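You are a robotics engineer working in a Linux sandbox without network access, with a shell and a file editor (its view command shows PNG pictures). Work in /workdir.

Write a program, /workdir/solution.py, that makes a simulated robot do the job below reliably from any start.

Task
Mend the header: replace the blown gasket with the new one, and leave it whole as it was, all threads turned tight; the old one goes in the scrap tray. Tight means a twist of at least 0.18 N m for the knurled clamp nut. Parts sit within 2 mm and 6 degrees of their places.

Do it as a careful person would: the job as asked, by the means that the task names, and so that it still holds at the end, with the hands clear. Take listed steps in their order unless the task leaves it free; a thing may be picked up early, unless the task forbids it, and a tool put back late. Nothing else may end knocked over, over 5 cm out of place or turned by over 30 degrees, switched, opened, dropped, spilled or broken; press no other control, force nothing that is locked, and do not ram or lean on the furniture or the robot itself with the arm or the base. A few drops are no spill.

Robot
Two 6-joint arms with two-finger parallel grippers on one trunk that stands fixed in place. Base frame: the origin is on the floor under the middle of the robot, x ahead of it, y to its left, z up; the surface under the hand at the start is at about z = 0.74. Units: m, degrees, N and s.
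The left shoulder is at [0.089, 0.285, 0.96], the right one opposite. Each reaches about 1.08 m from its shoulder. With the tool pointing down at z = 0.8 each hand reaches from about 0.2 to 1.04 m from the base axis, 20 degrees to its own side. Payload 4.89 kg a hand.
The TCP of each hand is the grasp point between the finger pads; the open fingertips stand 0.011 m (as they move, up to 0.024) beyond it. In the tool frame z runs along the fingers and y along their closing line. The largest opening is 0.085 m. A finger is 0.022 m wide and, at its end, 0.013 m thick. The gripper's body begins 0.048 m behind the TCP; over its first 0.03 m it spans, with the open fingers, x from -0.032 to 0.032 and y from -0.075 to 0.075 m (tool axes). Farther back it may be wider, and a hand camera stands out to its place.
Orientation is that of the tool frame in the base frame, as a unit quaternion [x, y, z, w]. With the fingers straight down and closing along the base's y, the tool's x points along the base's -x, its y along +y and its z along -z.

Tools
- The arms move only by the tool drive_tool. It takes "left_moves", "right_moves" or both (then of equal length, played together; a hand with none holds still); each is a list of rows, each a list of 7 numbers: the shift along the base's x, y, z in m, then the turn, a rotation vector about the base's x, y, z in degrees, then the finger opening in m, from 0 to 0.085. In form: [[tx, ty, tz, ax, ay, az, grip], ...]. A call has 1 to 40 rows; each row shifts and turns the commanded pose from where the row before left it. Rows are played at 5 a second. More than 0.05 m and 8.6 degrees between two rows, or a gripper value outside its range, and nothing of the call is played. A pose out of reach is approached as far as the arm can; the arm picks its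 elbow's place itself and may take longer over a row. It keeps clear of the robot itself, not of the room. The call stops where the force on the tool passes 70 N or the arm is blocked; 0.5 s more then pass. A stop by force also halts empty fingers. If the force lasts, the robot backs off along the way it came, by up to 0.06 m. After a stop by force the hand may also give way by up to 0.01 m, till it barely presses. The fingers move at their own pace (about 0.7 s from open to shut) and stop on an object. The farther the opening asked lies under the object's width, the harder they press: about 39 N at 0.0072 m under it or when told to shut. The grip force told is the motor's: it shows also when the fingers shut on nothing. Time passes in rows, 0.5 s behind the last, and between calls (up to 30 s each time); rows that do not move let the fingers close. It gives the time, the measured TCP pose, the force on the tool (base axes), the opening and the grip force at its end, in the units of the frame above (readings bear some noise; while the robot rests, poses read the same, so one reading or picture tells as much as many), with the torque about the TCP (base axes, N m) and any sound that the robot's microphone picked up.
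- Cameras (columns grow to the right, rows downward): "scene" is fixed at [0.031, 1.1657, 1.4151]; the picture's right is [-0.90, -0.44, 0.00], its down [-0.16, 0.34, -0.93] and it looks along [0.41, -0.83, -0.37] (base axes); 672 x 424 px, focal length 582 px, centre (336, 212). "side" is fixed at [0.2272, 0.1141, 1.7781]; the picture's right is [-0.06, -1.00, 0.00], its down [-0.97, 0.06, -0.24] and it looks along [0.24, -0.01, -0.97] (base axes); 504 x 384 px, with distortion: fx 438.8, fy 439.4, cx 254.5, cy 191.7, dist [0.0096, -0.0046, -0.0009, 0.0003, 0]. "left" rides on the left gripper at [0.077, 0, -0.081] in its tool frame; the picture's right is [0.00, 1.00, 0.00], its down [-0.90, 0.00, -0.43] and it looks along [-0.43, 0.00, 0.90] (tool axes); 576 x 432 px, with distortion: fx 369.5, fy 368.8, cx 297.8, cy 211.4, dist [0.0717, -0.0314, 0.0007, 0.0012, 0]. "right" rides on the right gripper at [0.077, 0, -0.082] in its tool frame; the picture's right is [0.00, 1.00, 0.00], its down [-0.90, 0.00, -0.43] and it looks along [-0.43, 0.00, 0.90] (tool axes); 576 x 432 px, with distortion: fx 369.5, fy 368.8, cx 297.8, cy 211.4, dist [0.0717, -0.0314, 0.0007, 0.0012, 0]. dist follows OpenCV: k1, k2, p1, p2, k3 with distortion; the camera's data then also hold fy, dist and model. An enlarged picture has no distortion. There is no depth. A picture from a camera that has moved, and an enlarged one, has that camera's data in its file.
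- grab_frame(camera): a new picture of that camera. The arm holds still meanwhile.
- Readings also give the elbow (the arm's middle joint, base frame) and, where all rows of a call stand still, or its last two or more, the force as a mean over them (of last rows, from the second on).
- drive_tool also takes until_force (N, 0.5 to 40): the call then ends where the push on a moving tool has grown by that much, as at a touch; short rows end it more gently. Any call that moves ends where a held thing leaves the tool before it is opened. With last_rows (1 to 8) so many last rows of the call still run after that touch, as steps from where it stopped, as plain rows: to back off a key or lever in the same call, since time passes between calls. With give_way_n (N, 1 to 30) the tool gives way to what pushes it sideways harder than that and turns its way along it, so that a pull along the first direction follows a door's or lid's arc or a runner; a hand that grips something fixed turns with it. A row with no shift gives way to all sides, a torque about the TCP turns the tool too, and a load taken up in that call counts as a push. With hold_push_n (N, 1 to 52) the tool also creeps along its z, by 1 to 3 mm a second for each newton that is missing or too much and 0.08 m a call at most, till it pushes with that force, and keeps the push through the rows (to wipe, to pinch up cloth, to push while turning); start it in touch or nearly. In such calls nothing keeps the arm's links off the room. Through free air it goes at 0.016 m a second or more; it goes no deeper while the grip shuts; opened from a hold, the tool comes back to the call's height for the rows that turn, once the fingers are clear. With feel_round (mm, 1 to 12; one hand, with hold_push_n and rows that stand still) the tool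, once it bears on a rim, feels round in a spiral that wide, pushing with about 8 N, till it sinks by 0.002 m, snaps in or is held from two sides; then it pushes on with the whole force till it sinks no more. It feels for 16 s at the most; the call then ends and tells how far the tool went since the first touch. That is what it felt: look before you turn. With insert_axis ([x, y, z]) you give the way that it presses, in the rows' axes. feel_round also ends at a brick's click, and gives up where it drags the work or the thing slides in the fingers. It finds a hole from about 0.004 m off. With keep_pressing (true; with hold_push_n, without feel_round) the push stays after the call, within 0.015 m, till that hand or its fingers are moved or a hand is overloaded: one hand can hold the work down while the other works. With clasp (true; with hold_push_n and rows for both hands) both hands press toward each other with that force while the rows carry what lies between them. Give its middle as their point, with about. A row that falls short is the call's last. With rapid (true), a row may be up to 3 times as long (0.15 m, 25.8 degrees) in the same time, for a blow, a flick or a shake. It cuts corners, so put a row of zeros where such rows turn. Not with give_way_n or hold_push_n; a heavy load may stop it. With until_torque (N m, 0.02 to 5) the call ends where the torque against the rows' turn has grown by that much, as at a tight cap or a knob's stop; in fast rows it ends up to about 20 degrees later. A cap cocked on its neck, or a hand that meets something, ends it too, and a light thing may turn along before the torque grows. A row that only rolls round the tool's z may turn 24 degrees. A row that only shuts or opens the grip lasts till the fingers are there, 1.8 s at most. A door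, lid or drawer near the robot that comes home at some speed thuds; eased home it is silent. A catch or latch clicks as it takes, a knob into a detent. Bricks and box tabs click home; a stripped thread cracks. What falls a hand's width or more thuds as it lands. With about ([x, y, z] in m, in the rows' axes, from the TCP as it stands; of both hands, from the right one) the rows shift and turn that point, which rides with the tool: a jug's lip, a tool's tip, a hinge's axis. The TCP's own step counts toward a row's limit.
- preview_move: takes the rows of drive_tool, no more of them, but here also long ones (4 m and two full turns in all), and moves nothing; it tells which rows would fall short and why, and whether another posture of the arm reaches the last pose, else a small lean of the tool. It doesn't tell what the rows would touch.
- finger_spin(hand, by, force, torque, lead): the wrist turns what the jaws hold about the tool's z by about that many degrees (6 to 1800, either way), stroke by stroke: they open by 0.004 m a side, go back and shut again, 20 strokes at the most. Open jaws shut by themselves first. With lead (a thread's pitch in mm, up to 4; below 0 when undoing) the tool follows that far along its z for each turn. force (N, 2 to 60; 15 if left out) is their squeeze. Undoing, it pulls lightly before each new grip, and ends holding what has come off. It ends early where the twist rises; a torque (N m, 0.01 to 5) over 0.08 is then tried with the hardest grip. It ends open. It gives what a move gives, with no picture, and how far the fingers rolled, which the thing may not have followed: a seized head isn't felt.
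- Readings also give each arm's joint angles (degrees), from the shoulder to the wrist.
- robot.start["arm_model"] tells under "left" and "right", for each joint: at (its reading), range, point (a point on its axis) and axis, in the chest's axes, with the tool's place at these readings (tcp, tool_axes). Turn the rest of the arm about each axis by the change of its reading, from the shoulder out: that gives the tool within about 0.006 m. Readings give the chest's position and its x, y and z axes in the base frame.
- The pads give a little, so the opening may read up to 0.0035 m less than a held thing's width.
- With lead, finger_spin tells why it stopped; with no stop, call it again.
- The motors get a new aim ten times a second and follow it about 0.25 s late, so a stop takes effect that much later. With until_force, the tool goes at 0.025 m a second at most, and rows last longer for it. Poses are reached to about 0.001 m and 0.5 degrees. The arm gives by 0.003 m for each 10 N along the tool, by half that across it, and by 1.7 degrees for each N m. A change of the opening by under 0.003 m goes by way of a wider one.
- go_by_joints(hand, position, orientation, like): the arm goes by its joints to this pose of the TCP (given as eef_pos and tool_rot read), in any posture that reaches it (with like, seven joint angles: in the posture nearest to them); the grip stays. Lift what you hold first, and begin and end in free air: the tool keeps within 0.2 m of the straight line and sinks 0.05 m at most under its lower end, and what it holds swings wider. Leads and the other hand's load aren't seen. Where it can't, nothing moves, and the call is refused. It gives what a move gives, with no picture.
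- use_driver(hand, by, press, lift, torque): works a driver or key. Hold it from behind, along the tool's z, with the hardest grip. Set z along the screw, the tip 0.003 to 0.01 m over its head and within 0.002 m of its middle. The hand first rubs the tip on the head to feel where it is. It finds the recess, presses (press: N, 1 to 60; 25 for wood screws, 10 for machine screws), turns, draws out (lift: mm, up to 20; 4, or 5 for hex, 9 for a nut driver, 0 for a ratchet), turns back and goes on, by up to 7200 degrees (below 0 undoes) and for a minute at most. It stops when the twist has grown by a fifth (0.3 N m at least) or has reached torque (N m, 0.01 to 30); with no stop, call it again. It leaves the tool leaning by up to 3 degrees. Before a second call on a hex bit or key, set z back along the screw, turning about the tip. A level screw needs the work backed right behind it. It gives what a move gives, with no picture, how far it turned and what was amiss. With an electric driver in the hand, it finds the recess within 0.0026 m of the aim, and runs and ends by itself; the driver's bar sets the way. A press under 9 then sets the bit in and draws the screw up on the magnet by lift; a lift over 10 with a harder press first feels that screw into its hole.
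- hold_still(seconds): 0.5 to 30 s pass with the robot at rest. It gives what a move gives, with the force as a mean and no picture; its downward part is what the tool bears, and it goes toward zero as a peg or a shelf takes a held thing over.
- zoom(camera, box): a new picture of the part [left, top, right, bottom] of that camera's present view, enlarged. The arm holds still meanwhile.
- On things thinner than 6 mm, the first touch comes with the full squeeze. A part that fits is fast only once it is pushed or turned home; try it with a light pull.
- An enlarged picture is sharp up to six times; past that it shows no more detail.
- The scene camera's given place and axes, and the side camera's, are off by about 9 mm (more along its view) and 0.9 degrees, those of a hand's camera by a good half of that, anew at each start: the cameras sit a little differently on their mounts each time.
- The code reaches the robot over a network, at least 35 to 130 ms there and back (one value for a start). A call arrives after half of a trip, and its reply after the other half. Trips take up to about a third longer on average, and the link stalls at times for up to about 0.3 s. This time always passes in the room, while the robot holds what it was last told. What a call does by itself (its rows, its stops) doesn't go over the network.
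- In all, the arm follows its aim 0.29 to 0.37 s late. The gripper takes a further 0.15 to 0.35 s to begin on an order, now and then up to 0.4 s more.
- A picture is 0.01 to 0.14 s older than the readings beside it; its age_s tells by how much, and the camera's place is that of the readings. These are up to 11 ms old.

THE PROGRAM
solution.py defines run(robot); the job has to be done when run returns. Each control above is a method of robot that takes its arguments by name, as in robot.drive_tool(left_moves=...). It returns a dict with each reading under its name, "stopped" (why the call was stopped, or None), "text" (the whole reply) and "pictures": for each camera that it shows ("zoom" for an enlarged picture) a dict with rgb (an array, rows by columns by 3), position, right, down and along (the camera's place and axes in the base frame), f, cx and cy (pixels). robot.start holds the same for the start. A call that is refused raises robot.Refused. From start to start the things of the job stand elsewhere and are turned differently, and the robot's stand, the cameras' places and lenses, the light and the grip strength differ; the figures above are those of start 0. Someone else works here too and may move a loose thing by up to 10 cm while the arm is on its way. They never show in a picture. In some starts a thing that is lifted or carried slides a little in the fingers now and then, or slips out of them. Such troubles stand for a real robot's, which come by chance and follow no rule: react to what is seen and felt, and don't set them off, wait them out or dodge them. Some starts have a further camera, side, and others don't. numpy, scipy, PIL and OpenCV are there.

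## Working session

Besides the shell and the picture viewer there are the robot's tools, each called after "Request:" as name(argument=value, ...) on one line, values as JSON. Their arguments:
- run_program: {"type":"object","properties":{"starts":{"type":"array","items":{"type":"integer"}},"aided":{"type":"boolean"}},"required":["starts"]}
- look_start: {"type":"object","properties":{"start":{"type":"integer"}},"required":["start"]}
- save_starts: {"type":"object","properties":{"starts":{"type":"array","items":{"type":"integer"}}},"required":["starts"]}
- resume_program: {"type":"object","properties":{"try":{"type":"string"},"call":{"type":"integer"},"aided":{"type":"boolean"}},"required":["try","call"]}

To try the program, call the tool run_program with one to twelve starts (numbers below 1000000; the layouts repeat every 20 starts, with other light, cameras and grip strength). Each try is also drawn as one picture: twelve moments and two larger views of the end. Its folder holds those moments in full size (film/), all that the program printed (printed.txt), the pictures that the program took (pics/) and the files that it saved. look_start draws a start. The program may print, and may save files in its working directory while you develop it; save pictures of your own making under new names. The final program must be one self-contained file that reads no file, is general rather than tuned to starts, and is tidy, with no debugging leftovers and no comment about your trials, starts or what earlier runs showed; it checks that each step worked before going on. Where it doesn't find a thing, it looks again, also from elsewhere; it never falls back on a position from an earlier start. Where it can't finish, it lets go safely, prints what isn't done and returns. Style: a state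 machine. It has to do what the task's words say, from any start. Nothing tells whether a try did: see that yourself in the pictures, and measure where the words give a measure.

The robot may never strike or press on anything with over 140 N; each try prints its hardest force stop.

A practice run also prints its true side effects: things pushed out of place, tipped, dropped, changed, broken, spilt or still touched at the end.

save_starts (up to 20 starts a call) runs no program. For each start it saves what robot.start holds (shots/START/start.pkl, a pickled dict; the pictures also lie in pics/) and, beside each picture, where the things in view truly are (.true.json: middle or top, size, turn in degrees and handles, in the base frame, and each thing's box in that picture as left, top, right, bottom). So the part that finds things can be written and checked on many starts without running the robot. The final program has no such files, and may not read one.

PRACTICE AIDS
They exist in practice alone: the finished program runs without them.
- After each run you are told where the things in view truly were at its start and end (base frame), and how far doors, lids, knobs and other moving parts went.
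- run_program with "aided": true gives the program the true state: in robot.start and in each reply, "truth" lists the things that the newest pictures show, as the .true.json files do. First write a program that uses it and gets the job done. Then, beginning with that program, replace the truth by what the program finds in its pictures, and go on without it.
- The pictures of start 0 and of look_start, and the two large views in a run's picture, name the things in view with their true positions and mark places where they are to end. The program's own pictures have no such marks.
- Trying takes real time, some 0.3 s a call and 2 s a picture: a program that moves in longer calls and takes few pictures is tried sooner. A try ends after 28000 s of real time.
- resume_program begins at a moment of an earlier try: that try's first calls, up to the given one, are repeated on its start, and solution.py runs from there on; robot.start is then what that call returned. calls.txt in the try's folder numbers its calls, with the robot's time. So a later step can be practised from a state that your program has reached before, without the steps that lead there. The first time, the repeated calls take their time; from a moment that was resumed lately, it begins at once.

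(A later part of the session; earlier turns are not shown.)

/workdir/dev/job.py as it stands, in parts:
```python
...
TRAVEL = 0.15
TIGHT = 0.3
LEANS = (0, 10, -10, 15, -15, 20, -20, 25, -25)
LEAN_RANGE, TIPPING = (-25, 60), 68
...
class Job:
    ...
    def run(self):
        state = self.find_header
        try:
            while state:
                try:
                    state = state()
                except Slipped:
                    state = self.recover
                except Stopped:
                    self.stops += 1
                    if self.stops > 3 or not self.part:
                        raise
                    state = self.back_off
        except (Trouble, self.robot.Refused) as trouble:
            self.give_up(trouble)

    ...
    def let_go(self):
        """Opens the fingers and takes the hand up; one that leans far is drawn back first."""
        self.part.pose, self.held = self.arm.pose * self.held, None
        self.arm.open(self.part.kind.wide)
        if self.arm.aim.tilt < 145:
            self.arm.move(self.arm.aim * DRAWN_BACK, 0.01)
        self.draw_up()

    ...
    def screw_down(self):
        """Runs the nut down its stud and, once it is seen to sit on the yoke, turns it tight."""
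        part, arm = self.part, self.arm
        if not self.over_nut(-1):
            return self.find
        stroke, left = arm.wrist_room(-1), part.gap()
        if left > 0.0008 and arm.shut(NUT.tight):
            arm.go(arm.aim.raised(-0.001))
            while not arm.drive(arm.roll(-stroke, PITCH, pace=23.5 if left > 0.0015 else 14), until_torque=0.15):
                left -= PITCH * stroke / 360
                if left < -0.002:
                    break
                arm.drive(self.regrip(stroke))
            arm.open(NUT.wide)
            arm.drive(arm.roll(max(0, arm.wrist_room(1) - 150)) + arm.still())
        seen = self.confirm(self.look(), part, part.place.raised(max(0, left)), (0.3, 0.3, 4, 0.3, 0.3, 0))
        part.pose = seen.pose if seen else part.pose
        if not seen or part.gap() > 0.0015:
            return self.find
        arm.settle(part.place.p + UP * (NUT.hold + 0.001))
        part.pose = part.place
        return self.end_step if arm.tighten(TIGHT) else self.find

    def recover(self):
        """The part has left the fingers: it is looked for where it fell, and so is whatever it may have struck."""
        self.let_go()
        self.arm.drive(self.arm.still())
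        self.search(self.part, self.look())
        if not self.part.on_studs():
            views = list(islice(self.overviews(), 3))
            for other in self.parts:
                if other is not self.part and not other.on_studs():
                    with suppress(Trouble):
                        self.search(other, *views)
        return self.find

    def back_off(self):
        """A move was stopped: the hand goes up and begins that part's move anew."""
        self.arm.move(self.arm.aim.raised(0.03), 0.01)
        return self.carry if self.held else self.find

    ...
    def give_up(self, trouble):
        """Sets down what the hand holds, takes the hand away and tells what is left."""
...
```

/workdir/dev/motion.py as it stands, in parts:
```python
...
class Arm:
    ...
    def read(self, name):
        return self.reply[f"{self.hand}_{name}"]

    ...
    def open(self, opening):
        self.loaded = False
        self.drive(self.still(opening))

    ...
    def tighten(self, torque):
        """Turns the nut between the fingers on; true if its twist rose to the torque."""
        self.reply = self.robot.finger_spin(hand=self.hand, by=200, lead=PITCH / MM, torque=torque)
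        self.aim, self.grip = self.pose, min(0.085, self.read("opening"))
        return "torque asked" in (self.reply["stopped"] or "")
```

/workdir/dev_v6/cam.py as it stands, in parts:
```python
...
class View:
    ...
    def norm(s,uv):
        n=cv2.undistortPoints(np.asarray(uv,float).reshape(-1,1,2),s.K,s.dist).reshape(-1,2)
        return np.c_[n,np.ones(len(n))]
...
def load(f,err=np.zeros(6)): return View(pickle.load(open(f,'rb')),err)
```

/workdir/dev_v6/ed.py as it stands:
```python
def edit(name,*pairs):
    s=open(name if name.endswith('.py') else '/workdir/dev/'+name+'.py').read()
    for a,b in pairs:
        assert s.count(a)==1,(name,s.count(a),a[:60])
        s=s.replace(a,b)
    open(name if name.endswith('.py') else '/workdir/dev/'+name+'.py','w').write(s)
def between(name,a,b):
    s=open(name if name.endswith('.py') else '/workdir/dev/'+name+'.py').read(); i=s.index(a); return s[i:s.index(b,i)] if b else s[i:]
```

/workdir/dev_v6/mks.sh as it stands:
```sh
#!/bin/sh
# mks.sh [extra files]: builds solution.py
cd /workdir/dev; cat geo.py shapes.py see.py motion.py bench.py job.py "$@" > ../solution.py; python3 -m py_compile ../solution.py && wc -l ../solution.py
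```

```bash
cd /workdir; grep -h "stop.*torque asked\|stop.*twist" runs/040_start7[4-9]/trace.txt | cut -c1-170 | head -12; python3 - <<'E'
import json
L=json.load(open('/workdir/runs/040_start75/log.json'))
for e in L:
    if e['call']=='finger_spin': print(e['t'],e['stopped'],[t for t in e['truth'] if 'nut' in t[0]])
E
cat > dev/tq.py <<'E'
import numpy as np
from scipy.spatial.transform import Rotation as Rot
def run(robot):
    r=robot.hold_still(seconds=0.5)
    def go(p,R,g):
        nonlocal r
        d=np.array(p)-r['left_eef_pos']; v=(R*Rot.from_quat(r['left_tool_rot']).inv()).as_rotvec(degrees=True)
        n=int(max(1,np.ceil(np.linalg.norm(d)/0.015),np.ceil(np.linalg.norm(v)/6)))
        r=robot.drive_tool(left_moves=[[*(d/n),*(v/n),g]]*n+[[0,0,0,0,0,0,g]]*2)
    def yaw(y):
        t=robot.grab_frame(camera='left').get('truth') or []
        c=[q for q in t if q['name']=='knurled clamp nut' and abs(q['centre'][1]-y)<0.01]
        return c[0]['yaw'] if c else None
    def tq(n=8):
        a=[robot.hold_still(seconds=0.5)['left_ft_torque'][2] for _ in range(n)]; return np.mean(a),np.std(a)
    R=Rot.from_euler('z',90,degrees=True)*Rot.from_quat([0,1,0,0])
    for y,steps in ((0.16,[-0.25]*4+[-1]*2+[-3]*4+[-6]*2),(0.09,[0.25]*4+[1]*2+[3]*4+[6]*2)):
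        go([0.527,y,0.89],R,0.039); go([0.527,y,0.89],R,0.039); go([0.527,y,0.844],R,0.039); go([0.527,y,0.844],R,0.039)
        t0,s=tq(16); print('nut y',y,'yaw before',yaw(y),'zero %.3f sd %.3f'%(t0,s))
        r=robot.drive_tool(left_moves=[[0,0,0,0,0,0,0.0]]); print('grip',r['left_grasp_force'],'torque %.3f'%(tq()[0]-t0),yaw(y)); a=0
        for d in steps:
            a+=d
            r=robot.drive_tool(left_moves=[[0,0,0,0,0,d,0.0]]+[[0,0,0,0,0,0,0.0]]*2)
            m=tq()[0]-t0; print('  turned %.2f torque first %.2f mean %.3f nut yaw %s %s'%(a,r['left_ft_torque'][2]-t0,m,yaw(y),r.get('sound') or ''))
            if abs(m)>0.5: break
        r=robot.drive_tool(left_moves=[[0,0,0,0,0,0,0.039]])
        go([0.527,y,0.89],R,0.039)
E
cp dev/tq.py solution.py
```

```text
615 #394   stop [0.4772, 0.0897, 0.843] [0.1, -0.2, 0.0] [0.03, 0.01, -0.02] the twist at the wrist rose to the torque asked for
765 #458   stop [0.4769, 0.1601, 0.8431] [-0.3, 0.8, -0.2] [0.0, 0.01, -0.01] the twist at the wrist rose to the torque asked for
794 #475   stop [0.4771, 0.0901, 0.8433] [-0.6, -0.8, 0.7] [0.02, -0.02, 0.0] the twist at the wrist rose to the torque asked for
1066 #577   stop [0.4263, 0.0405, 0.8443] [0.9, 0.1, 0.7] [0.01, 0.0, 0.03] the twist at the wrist rose to the torque asked for
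1434 #759   stop [0.4268, 0.1104, 0.8429] [0.4, -1.0, -0.2] [0.01, 0.02, 0.0] the twist at the wrist rose to the torque asked for
1466 #776   stop [0.427, 0.0401, 0.8437] [0.1, 0.2, 0.2] [-0.04, -0.02, -0.01] the twist at the wrist rose to the torque asked for
726 #395   stop [0.5272, -0.0103, 0.8441] [-0.1, 0.3, -0.7] [0.01, 0.0, 0.0] the twist at the wrist rose to the torque asked for
856 #462   stop [0.5273, 0.06, 0.8446] [0.2, 0.5, 0.0] [0.0, 0.02, 0.01] the twist at the wrist rose to the torque asked for
884 #478   stop [0.527, -0.0096, 0.8434] [-0.2, -0.8, 0.1] [-0.01, 0.0, -0.01] the twist at the wrist rose to the torque asked for
1079 #578   stop [0.527, 0.0902, 0.8428] [-0.3, 0.0, -0.3] [0.04, 0.01, 0.02] the twist at the wrist rose to the torque asked for
1218 #646   stop [0.5274, 0.1598, 0.8431] [0.2, 1.0, -0.1] [-0.02, 0.0, -0.01] the twist at the wrist rose to the torque asked for
1272 #675   stop [0.5266, 0.0903, 0.8434] [0.1, 0.4, 0.8] [0.0, 0.0, 0.03] the twist at the wrist rose to the torque asked for
1066.3 the twist at the wrist rose to the torque asked for [['knurled clamp nut', [0.347, -0.147, 0.748], 56.0, 0], ['knurled clamp nut', [0.427, 0.04, 0.823], 6.0, 0]]
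1434.5 the twist at the wrist rose to the torque asked for [['knurled clamp nut', [0.427, 0.11, 0.823], 127.0, 0], ['knurled clamp nut', [0.427, 0.04, 0.823], 6.0, 0]]
1465.6 the twist at the wrist rose to the torque asked for [['knurled clamp nut', [0.427, 0.11, 0.823], 127.0, 0], ['knurled clamp nut', [0.427, 0.04, 0.823], 2.0, 0]]
```

Request:
resume_program(try="044_start100", call=496, aided=true)

```text
start 100: the program ran to its end; ended at 1195 s after 307 calls; force stops 0; side effects: none; picture: runs/046_start100/film.png
truly, at the start (base frame, m): new gasket middle [0.512, -0.073, 0.759], turned -107.0 degrees; header casting middle [0.556, 0.125, 0.788], turned -90.0 degrees; clamp yoke middle [0.527, 0.125, 0.798], turned -90.0 degrees; knurled clamp nut middle [0.527, 0.16, 0.823], turned -90.0 degrees; knurled clamp nut middle [0.527, 0.09, 0.823], turned -90.0 degrees; blown gasket middle [0.527, 0.125, 0.771], turned -90.0 degrees; scrap tray top [0.395, -0.066, 0.744], turned -93.0 degrees; gasket rest middle [0.512, -0.073, 0.749], turned -107.0 degrees; whistle lever middle [0.433, -0.259, 0.764], turned -90.0 degrees; whistle leaflet middle [0.731, -0.385, 0.873], turned -90.0 degrees; wet header leaflet middle [0.731, 0.055, 0.873], turned -90.0 degrees; valve spring middle [0.363, -0.21, 0.759], turned -90.0 degrees; scrap tray middle [0.395, -0.066, 0.751], turned -93.0 degrees; steel ball middle [0.363, -0.26, 0.761], turned -90.0 degrees; acorn nut middle [0.439, -0.363, 0.763], turned -90.0 degrees; valve plunger middle [0.363, -0.315, 0.763], turned -90.0 degrees
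truly, at the end (base frame, m): new gasket middle [0.527, 0.124, 0.771], turned -90.0 degrees; header casting middle [0.556, 0.125, 0.788], turned -90.0 degrees; clamp yoke middle [0.527, 0.124, 0.798], turned -90.0 degrees; knurled clamp nut middle [0.527, 0.16, 0.823], turned -10.0 degrees; knurled clamp nut middle [0.527, 0.09, 0.823], turned 40.0 degrees; blown gasket middle [0.396, -0.065, 0.745], turned -91.0 degrees; scrap tray top [0.395, -0.066, 0.744], turned -93.0 degrees; wet header leaflet middle [0.731, 0.055, 0.873], turned -90.0 degrees; gasket rest middle [0.512, -0.073, 0.749], turned -107.0 degrees; scrap tray middle [0.395, -0.066, 0.751], turned -93.0 degrees; whistle bell middle [0.433, -0.485, 0.773], turned -90.0 degrees; spacer sleeve middle [0.433, -0.42, 0.771], turned -90.0 degrees; valve bonnet middle [0.363, -0.435, 0.768], turned -90.0 degrees; copper washer middle [0.363, -0.5, 0.759], turned -90.0 degrees; valve spring middle [0.363, -0.21, 0.759], turned -90.0 degrees; acorn nut middle [0.439, -0.363, 0.763], turned -90.0 degrees
nut y 0.16 yaw before -8.0 zero 0.007 sd 0.020
grip 39.4 torque 0.103 -8.0
  turned -0.25 torque first 0.21 mean 0.134 nut yaw -9.0 
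  turned -0.50 torque first 0.17 mean 0.121 nut yaw -9.0 
  turned -0.75 torque first 0.22 mean 0.148 nut yaw -9.0 
  turned -1.00 torque first 0.23 mean 0.141 nut yaw -9.0 
  turned -2.00 torque first 0.27 mean 0.139 nut yaw -10.0 
  turned -3.00 torque first 0.28 mean 0.132 nut yaw -10.0 
  turned -6.00 torque first 0.28 mean 0.118 nut yaw -11.0 
  turned -9.00 torque first 0.24 mean 0.087 nut yaw -11.0 
  turned -12.00 torque first 0.12 mean 0.009 nut yaw -11.0 
  turned -15.00 torque first 0.15 mean -0.019 nut yaw -11.0 
  turned -21.00 torque first 0.04 mean -0.101 nut yaw -10.0 
  turned -27.00 torque first 0.22 mean 0.101 nut yaw -10.0 
nut y 0.09 yaw before 26.0 zero -0.008 sd 0.020
grip 39.6 torque 0.061 26.0
  turned 0.25 torque first 0.10 mean 0.091 nut yaw 26.0 
  turned 0.50 torque first 0.06 mean 0.083 nut yaw 26.0 
  turned 0.75 torque first -0.00 mean 0.035 nut yaw 26.0 
  turned 1.00 torque first 0.08 mean 0.116 nut yaw 26.0 
  turned 2.00 torque first -0.04 mean 0.055 nut yaw 26.0 
  turned 3.00 torque first -0.07 mean 0.086 nut yaw 27.0 
  turned 6.00 torque first -0.04 mean 0.099 nut yaw 27.0 
  turned 9.00 torque first -0.06 mean 0.081 nut yaw 27.0 
  turned 12.00 torque first -0.19 mean -0.039 nut yaw 27.0 
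  turned 15.00 torque first -0.35 mean -0.067 nut yaw 28.0 
  turned 21.00 torque first -0.20 mean -0.059 nut yaw 34.0 
  turned 27.00 torque first -0.08 mean -0.024 nut yaw 40.0
```

```bash
cd /workdir; python3 - <<'E'
s=open('dev/tq.py').read()
i=s.index('    for y,steps in')
s=s[:i]+'''    def spin(t,y):
        nonlocal r
        r=robot.finger_spin(hand='left',by=200,lead=1.25,torque=t)
        print('  spin',t,'->',r['stopped'],'| yaw',yaw(y),r.get('sound') or '', [l for l in r['text'].split('\\n') if 'roll' in l][:1])
    for y in (0.16,0.09):
        go([0.527,y,0.89],R,0.039); go([0.527,y,0.89],R,0.039); go([0.527,y,0.844],R,0.039); go([0.527,y,0.844],R,0.039)
        print('nut y',y,'yaw before',yaw(y))
        if y==0.16:
            r=robot.drive_tool(left_moves=[[0,0,0,0,0,0,0.0]])
            for k in range(10):
                r=robot.drive_tool(left_moves=[[0,0,0,0,0,2,0.0]]*2)
                print('  undo',4*k+4,'torque',r['left_ft_torque'][2],'yaw',yaw(y))
            r=robot.drive_tool(left_moves=[[0,0,0,0,0,0,0.039]])
            for t in (0.1,0.18,0.22,0.26,0.3,0.3): spin(t,y)
        else:
            for t in (0.3,0.35,0.4,0.5,0.7): spin(t,y)
        r=robot.drive_tool(left_moves=[[0,0,0,0,0,0,0.039]])
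        p=r['left_eef_pos']; r=robot.drive_tool(left_moves=[[0,0,0.023,0,0,0,0.039]]*2)
'''
open('dev/tq.py','w').write(s); open('solution.py','w').write(s)
E
```

```text
(no output)
```

Request:
resume_program(try="044_start100", call=496, aided=true)

```text
start 100: the program ran to its end; ended at 1069 s after 59 calls; force stops 0; side effects: none; picture: runs/047_start100/film.png
truly, at the start (base frame, m): new gasket middle [0.512, -0.073, 0.759], turned -107.0 degrees; header casting middle [0.556, 0.125, 0.788], turned -90.0 degrees; clamp yoke middle [0.527, 0.125, 0.798], turned -90.0 degrees; knurled clamp nut middle [0.527, 0.16, 0.823], turned -90.0 degrees; knurled clamp nut middle [0.527, 0.09, 0.823], turned -90.0 degrees; blown gasket middle [0.527, 0.125, 0.771], turned -90.0 degrees; scrap tray top [0.395, -0.066, 0.744], turned -93.0 degrees; gasket rest middle [0.512, -0.073, 0.749], turned -107.0 degrees; whistle lever middle [0.433, -0.259, 0.764], turned -90.0 degrees; whistle leaflet middle [0.731, -0.385, 0.873], turned -90.0 degrees; wet header leaflet middle [0.731, 0.055, 0.873], turned -90.0 degrees; valve spring middle [0.363, -0.21, 0.759], turned -90.0 degrees; scrap tray middle [0.395, -0.066, 0.751], turned -93.0 degrees; steel ball middle [0.363, -0.26, 0.761], turned -90.0 degrees; acorn nut middle [0.439, -0.363, 0.763], turned -90.0 degrees; valve plunger middle [0.363, -0.315, 0.763], turned -90.0 degrees
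truly, at the end (base frame, m): new gasket middle [0.527, 0.124, 0.771], turned -90.0 degrees; header casting middle [0.556, 0.125, 0.788], turned -90.0 degrees; clamp yoke middle [0.527, 0.124, 0.798], turned -90.0 degrees; knurled clamp nut middle [0.527, 0.16, 0.823], turned -8.0 degrees; knurled clamp nut middle [0.527, 0.09, 0.823], turned 22.0 degrees; blown gasket middle [0.396, -0.065, 0.745], turned -91.0 degrees; scrap tray top [0.395, -0.066, 0.744], turned -93.0 degrees; wet header leaflet middle [0.731, 0.055, 0.873], turned -90.0 degrees; gasket rest middle [0.512, -0.073, 0.749], turned -107.0 degrees; scrap tray middle [0.395, -0.066, 0.751], turned -93.0 degrees; whistle bell middle [0.433, -0.485, 0.773], turned -90.0 degrees; spacer sleeve middle [0.433, -0.42, 0.771], turned -90.0 degrees; valve bonnet middle [0.363, -0.435, 0.768], turned -90.0 degrees; copper washer middle [0.363, -0.5, 0.759], turned -90.0 degrees; valve spring middle [0.363, -0.21, 0.759], turned -90.0 degrees; acorn nut middle [0.439, -0.363, 0.763], turned -90.0 degrees
nut y 0.16 yaw before -8.0
  undo 4 torque -0.13 yaw -8.0
  undo 8 torque -0.25 yaw -8.0
  undo 12 torque -0.36 yaw -7.0
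  undo 16 torque -0.26 yaw -3.0
  undo 20 torque -0.27 yaw 1.0
  undo 24 torque -0.16 yaw 6.0
  undo 28 torque -0.12 yaw 9.0
  undo 32 torque -0.1 yaw 14.0
  undo 36 torque -0.07 yaw 17.0
  undo 40 torque -0.06 yaw 22.0
  spin 0.1 -> the twist at the wrist rose to the torque asked for | yaw 17.0  ['fingers rolled: 0.0']
  spin 0.18 -> the twist at the wrist rose to the torque asked for | yaw 8.0  ['fingers rolled: 8.0']
  spin 0.22 -> the twist at the wrist rose to the torque asked for | yaw 0.0  ['fingers rolled: 0.0']
  spin 0.26 -> the twist at the wrist rose to the torque asked for | yaw -4.0  ['fingers rolled: 0.0']
  spin 0.3 -> the twist at the wrist rose to the torque asked for | yaw -8.0  ['fingers rolled: 0.0']
  spin 0.3 -> the twist at the wrist rose to the torque asked for | yaw -8.0  ['fingers rolled: 0.0']
nut y 0.09 yaw before 26.0
  spin 0.3 -> the twist at the wrist rose to the torque asked for | yaw 26.0  ['fingers rolled: 19.0']
  spin 0.35 -> the twist at the wrist rose to the torque asked for | yaw 26.0  ['fingers rolled: 0.0']
  spin 0.4 -> None | yaw 25.0  ['fingers rolled: 200.0']
  spin 0.5 -> None | yaw 23.0  ['fingers rolled: 200.0']
  spin 0.7 -> None | yaw 22.0  ['fingers rolled: 200.0']
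```

```bash
cd /workdir; python3 - <<'E'
import json,glob,numpy as np
out={}
for f in glob.glob('runs/*/log.json'):
    try: L=json.load(open(f))
    except Exception: continue
    g=[e['gf'] for e in L if isinstance(e,dict) and e.get('state') in('unscrew','screw_down') and e.get('gf',0)>20 and e.get('op',0)>0.02]
    sp=[bool(e['stopped'] and 'torque asked' in e['stopped']) for e in L if isinstance(e,dict) and e.get('call')=='finger_spin']
    if g: out[f.split('/')[1]]=(round(float(np.median(g)),1),sum(sp),len(sp))
v=sorted(x[0] for x in out.values()); print(len(v),v[:8],v[-8:])
print([ (k,x) for k,x in out.items() if x[1]!=x[2]])
print(sum(x[2] for x in out.values()))
E
```

```text
80 [27.6, 30.1, 30.6, 30.8, 30.8, 30.8, 30.8, 30.9] [41.8, 42.8, 42.8, 43.8, 43.8, 43.8, 44.0, 44.8]
[('040_start77', (35.7, 3, 4))]
118
```

```bash
cd /workdir; python3 - <<'E'
import json,glob,numpy as np
rows=[]
for f in glob.glob('runs/*/log.json'):
    try: L=json.load(open(f))
    except Exception: continue
    g=[e['gf'] for e in L if isinstance(e,dict) and e.get('state') in('unscrew','screw_down') and e.get('gf',0)>20 and e.get('op',0)>0.02]
    sp=[(i,e) for i,e in enumerate(L) if isinstance(e,dict) and e.get('call')=='finger_spin']
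    if g: rows.append((round(float(np.median(g)),1),f.split('/')[1],[(round(e['t']-L[i-1]['t']),bool(e['stopped'] and 'torque asked' in e['stopped'])) for i,e in sp]))
for r in sorted(rows):
    if r[0]<33 or 'start77' in r[1] or r[0]>43: print(r)
E
grep -n -B12 -A6 "SCREW_DOWN" runs/040_start77/trace.txt | grep -v "fit \|pic " | tail -40 | cut -c1-150
```

```text
(27.6, '022_start19', [(15, True), (14, True), (13, True)])
(30.1, '022_start16', [(13, True), (13, True), (13, True)])
(30.6, '024_start33', [])
(30.8, '022_start17', [(14, True), (13, True), (12, True)])
(30.8, '024_start27', [])
(30.8, '040_start71', [(13, True), (13, True), (14, True)])
(30.8, '040_start83', [(36, True), (13, True), (14, True)])
(30.9, '022_start23', [(13, True), (13, True), (13, True)])
(30.9, '024_start37', [])
(31.2, '023_start27', [])
(31.4, '023_start26', [])
(31.8, '028_start42', [(25, True), (16, True), (14, True)])
(31.8, '029_start56', [])
(31.8, '040_start84', [(13, True), (15, True), (14, True)])
(32.0, '024_start26', [])
(32.1, '021_start14', [(15, True), (14, True), (13, True)])
(32.8, '022_start20', [(13, True), (13, True), (14, True)])
(32.8, '023_start30', [])
(32.8, '029_start54', [(13, True), (13, True), (13, True)])
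(35.7, '040_start77', [(17, True), (17, True), (11, False), (12, True)])
(43.8, '025_start18', [])
(43.8, '025_start35', [])
(43.8, '028_start18', [(13, True), (13, True), (14, True)])
(44.0, '029_start58', [])
(44.8, '025_start34', [])
667-978 #544   hold True [-0.2  0.  28.1] at [526.8  89.8 823.8] yaw 89.8 tilt 0.3 err [-0.2 -0.2 -0.2] -0.2 tilt 0
668-978 #544   thread_on True
669-980 #545   stop [0.527, 0.0904, 0.8503] [0.6, 0.6, 0.9] [0.07, -0.06, 0.03] the force on the tool changed by as much as was asked; the c
670-982 #547 FIND first nut the header at [527.1  90.  822.2] yaw 89.8 tilt 0.1 err [0.1 0.  0.2] -0.2 tilt 0
671-982 #550   grip work cost 1 yaw -90 lean 0 [527.  90. 850.]
675-985 #552   search first nut at [527.   90.  821.6] yaw 89.5 tilt 0.3 err [-0.  -0.  -0.4] 0.5 tilt 0
676:985 #552 SCREW_DOWN first nut the header at [527.   90.  821.6] yaw 89.5 tilt 0.3 err [-0.  -0.  -0.4] 0.5 tilt 0
677-1058 #573   stop [0.5267, 0.0904, 0.84] [0.4, 0.7, -0.4] [-0.01, -0.05, -0.25] the torque grew by the amount asked; the commanded pose is n
681-1079 #578   stop [0.527, 0.0902, 0.8428] [-0.3, 0.0, -0.3] [0.04, 0.01, 0.02] the twist at the wrist rose to the torque asked for
682-1079 #578 FIND second nut the header at [378.8 196.8 738.2] yaw -105.5 tilt 0.1 err [-0.2 -0.1 -1.8] 0.5 tilt 0
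--
710-1115 #612   hold True [-0.6 -0.1 26. ] at [527.5 160.2 823.1] yaw -120.2 tilt 0.1 err [ 0.5  0.2 -0.9] -0.2 tilt 0
711-1115 #612   thread_on True
712-1117 #613   stop [0.5263, 0.16, 0.8477] [-1.0, 0.0, -0.1] [-0.02, 0.07, 0.05] the force on the tool changed by as much as was asked; the c
713-1120 #615 FIND second nut the header at [527.  160.1 821.7] yaw -120.0 tilt 0.1 err [ 0.   0.1 -0.3] -0.0 tilt 0
714-1120 #617   grip work cost 1 yaw -0 lean 0 [527. 160. 850.]
718-1122 #619   search second nut at [527.1 160.  821.4] yaw -121.2 tilt 0.1 err [ 0.1 -0.  -0.6] -0.2 tilt 0
719:1122 #619 SCREW_DOWN second nut the header at [527.1 160.  821.4] yaw -121.2 tilt 0.1 err [ 0.1 -0.  -0.6] -0.2 tilt 0
720-1195 #639   stop [0.5275, 0.1598, 0.84] [-1.0, -0.6, 0.0] [0.03, -0.01, -0.26] the torque grew by the amount asked; the commanded pose is n
724-1218 #646   stop [0.5274, 0.1598, 0.8431] [0.2, 1.0, -0.1] [-0.02, 0.0, -0.01] the twist at the wrist rose to the torque asked for
725-1218 #646 FIND first nut the header at [527.   90.  814.2] yaw -90.1 tilt 0.0 err [-0.   0.  -0.8] -0.1 tilt 0
726-1218 #648   grip work cost 6 yaw -30 lean 0 [527.  90. 842.]
730-1223 #651   search first nut at [526.9  90.  813.7] yaw -90.8 tilt 0.3 err [-0.  -0.  -1.3] 0.2 tilt 0
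731:1223 #651 SCREW_DOWN first nut the header at [526.9  90.  813.7] yaw -90.8 tilt 0.3 err [-0.  -0.  -1.3] 0.2 tilt 0
735-1244 #660 FIND first nut the header at [527.   90.  814.2] yaw -90.1 tilt 0.0 err [-0.   0.  -0.8] -0.1 tilt 0
736-1244 #663   grip work cost 6 yaw -60 lean 0 [527.  90. 842.]
740-1248 #666   search first nut at [527.   90.  813.7] yaw -89.7 tilt 0.6 err [ 0.1 -0.  -1.3] 0.3 tilt 0
741:1248 #666 SCREW_DOWN first nut the header at [527.   90.  813.7] yaw -89.7 tilt 0.6 err [ 0.1 -0.  -1.3] 0.3 tilt 0
745-1272 #675   stop [0.5266, 0.0903, 0.8434] [0.1, 0.4, 0.8] [0.0, 0.0, 0.03] the twist at the wrist rose to the torque asked for
746-1272 #675 FINISH first nut the header at [527.   90.  814.2] yaw -90.1 tilt 0.0 err [-0.   0.  -0.8] -0.1 tilt 0
```

```bash
cd /workdir; python3 - <<'E'
import json
L=json.load(open('runs/040_start77/log.json'))
for i,e in enumerate(L):
    if e['call']=='finger_spin' and not e['stopped']:
        for x in L[i-3:i+2]: print(x['t'],x['call'],x['pos'],x['F'],x['T'],x['op'],x['gf'],x['stopped'],[t for t in x['truth'] if 'nut' in t[0]])
E
```

```text
1230.9 drive_tool [0.5274, 0.0901, 0.8424] [0.1, -0.2, 0.2] [-0.04, 0.0, 0.0] 0.0388 0.0 None [['knurled clamp nut', [0.527, 0.16, 0.823], 18.0, 0], ['knurled clamp nut', [0.527, 0.09, 0.823], -167.0, 0]]
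1232.2 drive_tool [0.5275, 0.0901, 0.8423] [0.1, -0.3, 0.4] [0.0, -0.04, 0.02] 0.0388 0.0 None [['knurled clamp nut', [0.527, 0.16, 0.823], 18.0, 0], ['knurled clamp nut', [0.527, 0.09, 0.823], -167.0, 0]]
1233.2 drive_tool [0.5272, 0.09, 0.8434] [0.3, -0.5, 0.2] [-0.02, 0.0, -0.04] 0.0388 0.0 None [['knurled clamp nut', [0.527, 0.16, 0.823], 18.0, 0], ['knurled clamp nut', [0.527, 0.09, 0.823], -167.0, 0]]
1244.1 finger_spin [0.5269, 0.09, 0.843] [0.1, 0.1, -0.4] [-0.02, 0.01, 0.01] 0.0386 0.1 None [['knurled clamp nut', [0.527, 0.16, 0.823], 18.0, 0], ['knurled clamp nut', [0.527, 0.09, 0.823], -168.0, 0]]
1247.2 drive_tool [0.5251, 0.0901, 0.8908] [0.6, -0.8, -0.7] [0.01, 0.01, -0.01] 0.0386 0.1 None [['knurled clamp nut', [0.527, 0.16, 0.823], 18.0, 0], ['knurled clamp nut', [0.527, 0.09, 0.823], -168.0, 0]]
```

```bash
cd /workdir/dev; python3 - <<'E'
from ed import *
edit('job',
('TIGHT = 0.3\n','TWISTS = (0.3, 0.3, 0.24)  # asked of a nut till one is reached: weak pads may slip before the higher one\n'),
('return self.end_step if arm.tighten(TIGHT) else self.find','return self.end_step if any(map(arm.tighten, TWISTS)) else self.find'),
('''may have struck."""
        self.let_go()
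''','''may have struck."""
        print(f"The {self.part.name} has left the fingers; looking for it.")
        self.let_go()
'''),
('''begins that part's move anew."""
''','''begins that part's move anew."""
        print(f"A move for the {self.part.name} was stopped; backing off.")
'''),
('''        except (Trouble, self.robot.Refused) as trouble:
            self.give_up(trouble)''','''        except (Trouble, self.robot.Refused, ValueError, cv2.error) as trouble:
            self.give_up(trouble)'''))
E
cat drops.py; ./mks.sh hook.py drops.py
```

```text
DROP={'max':2,'any':0.22,'yoke':0.35,'casting':0.3,'old gasket':0,'new gasket':0,'way':(0.07,0.25)}
1821 ../solution.py
```

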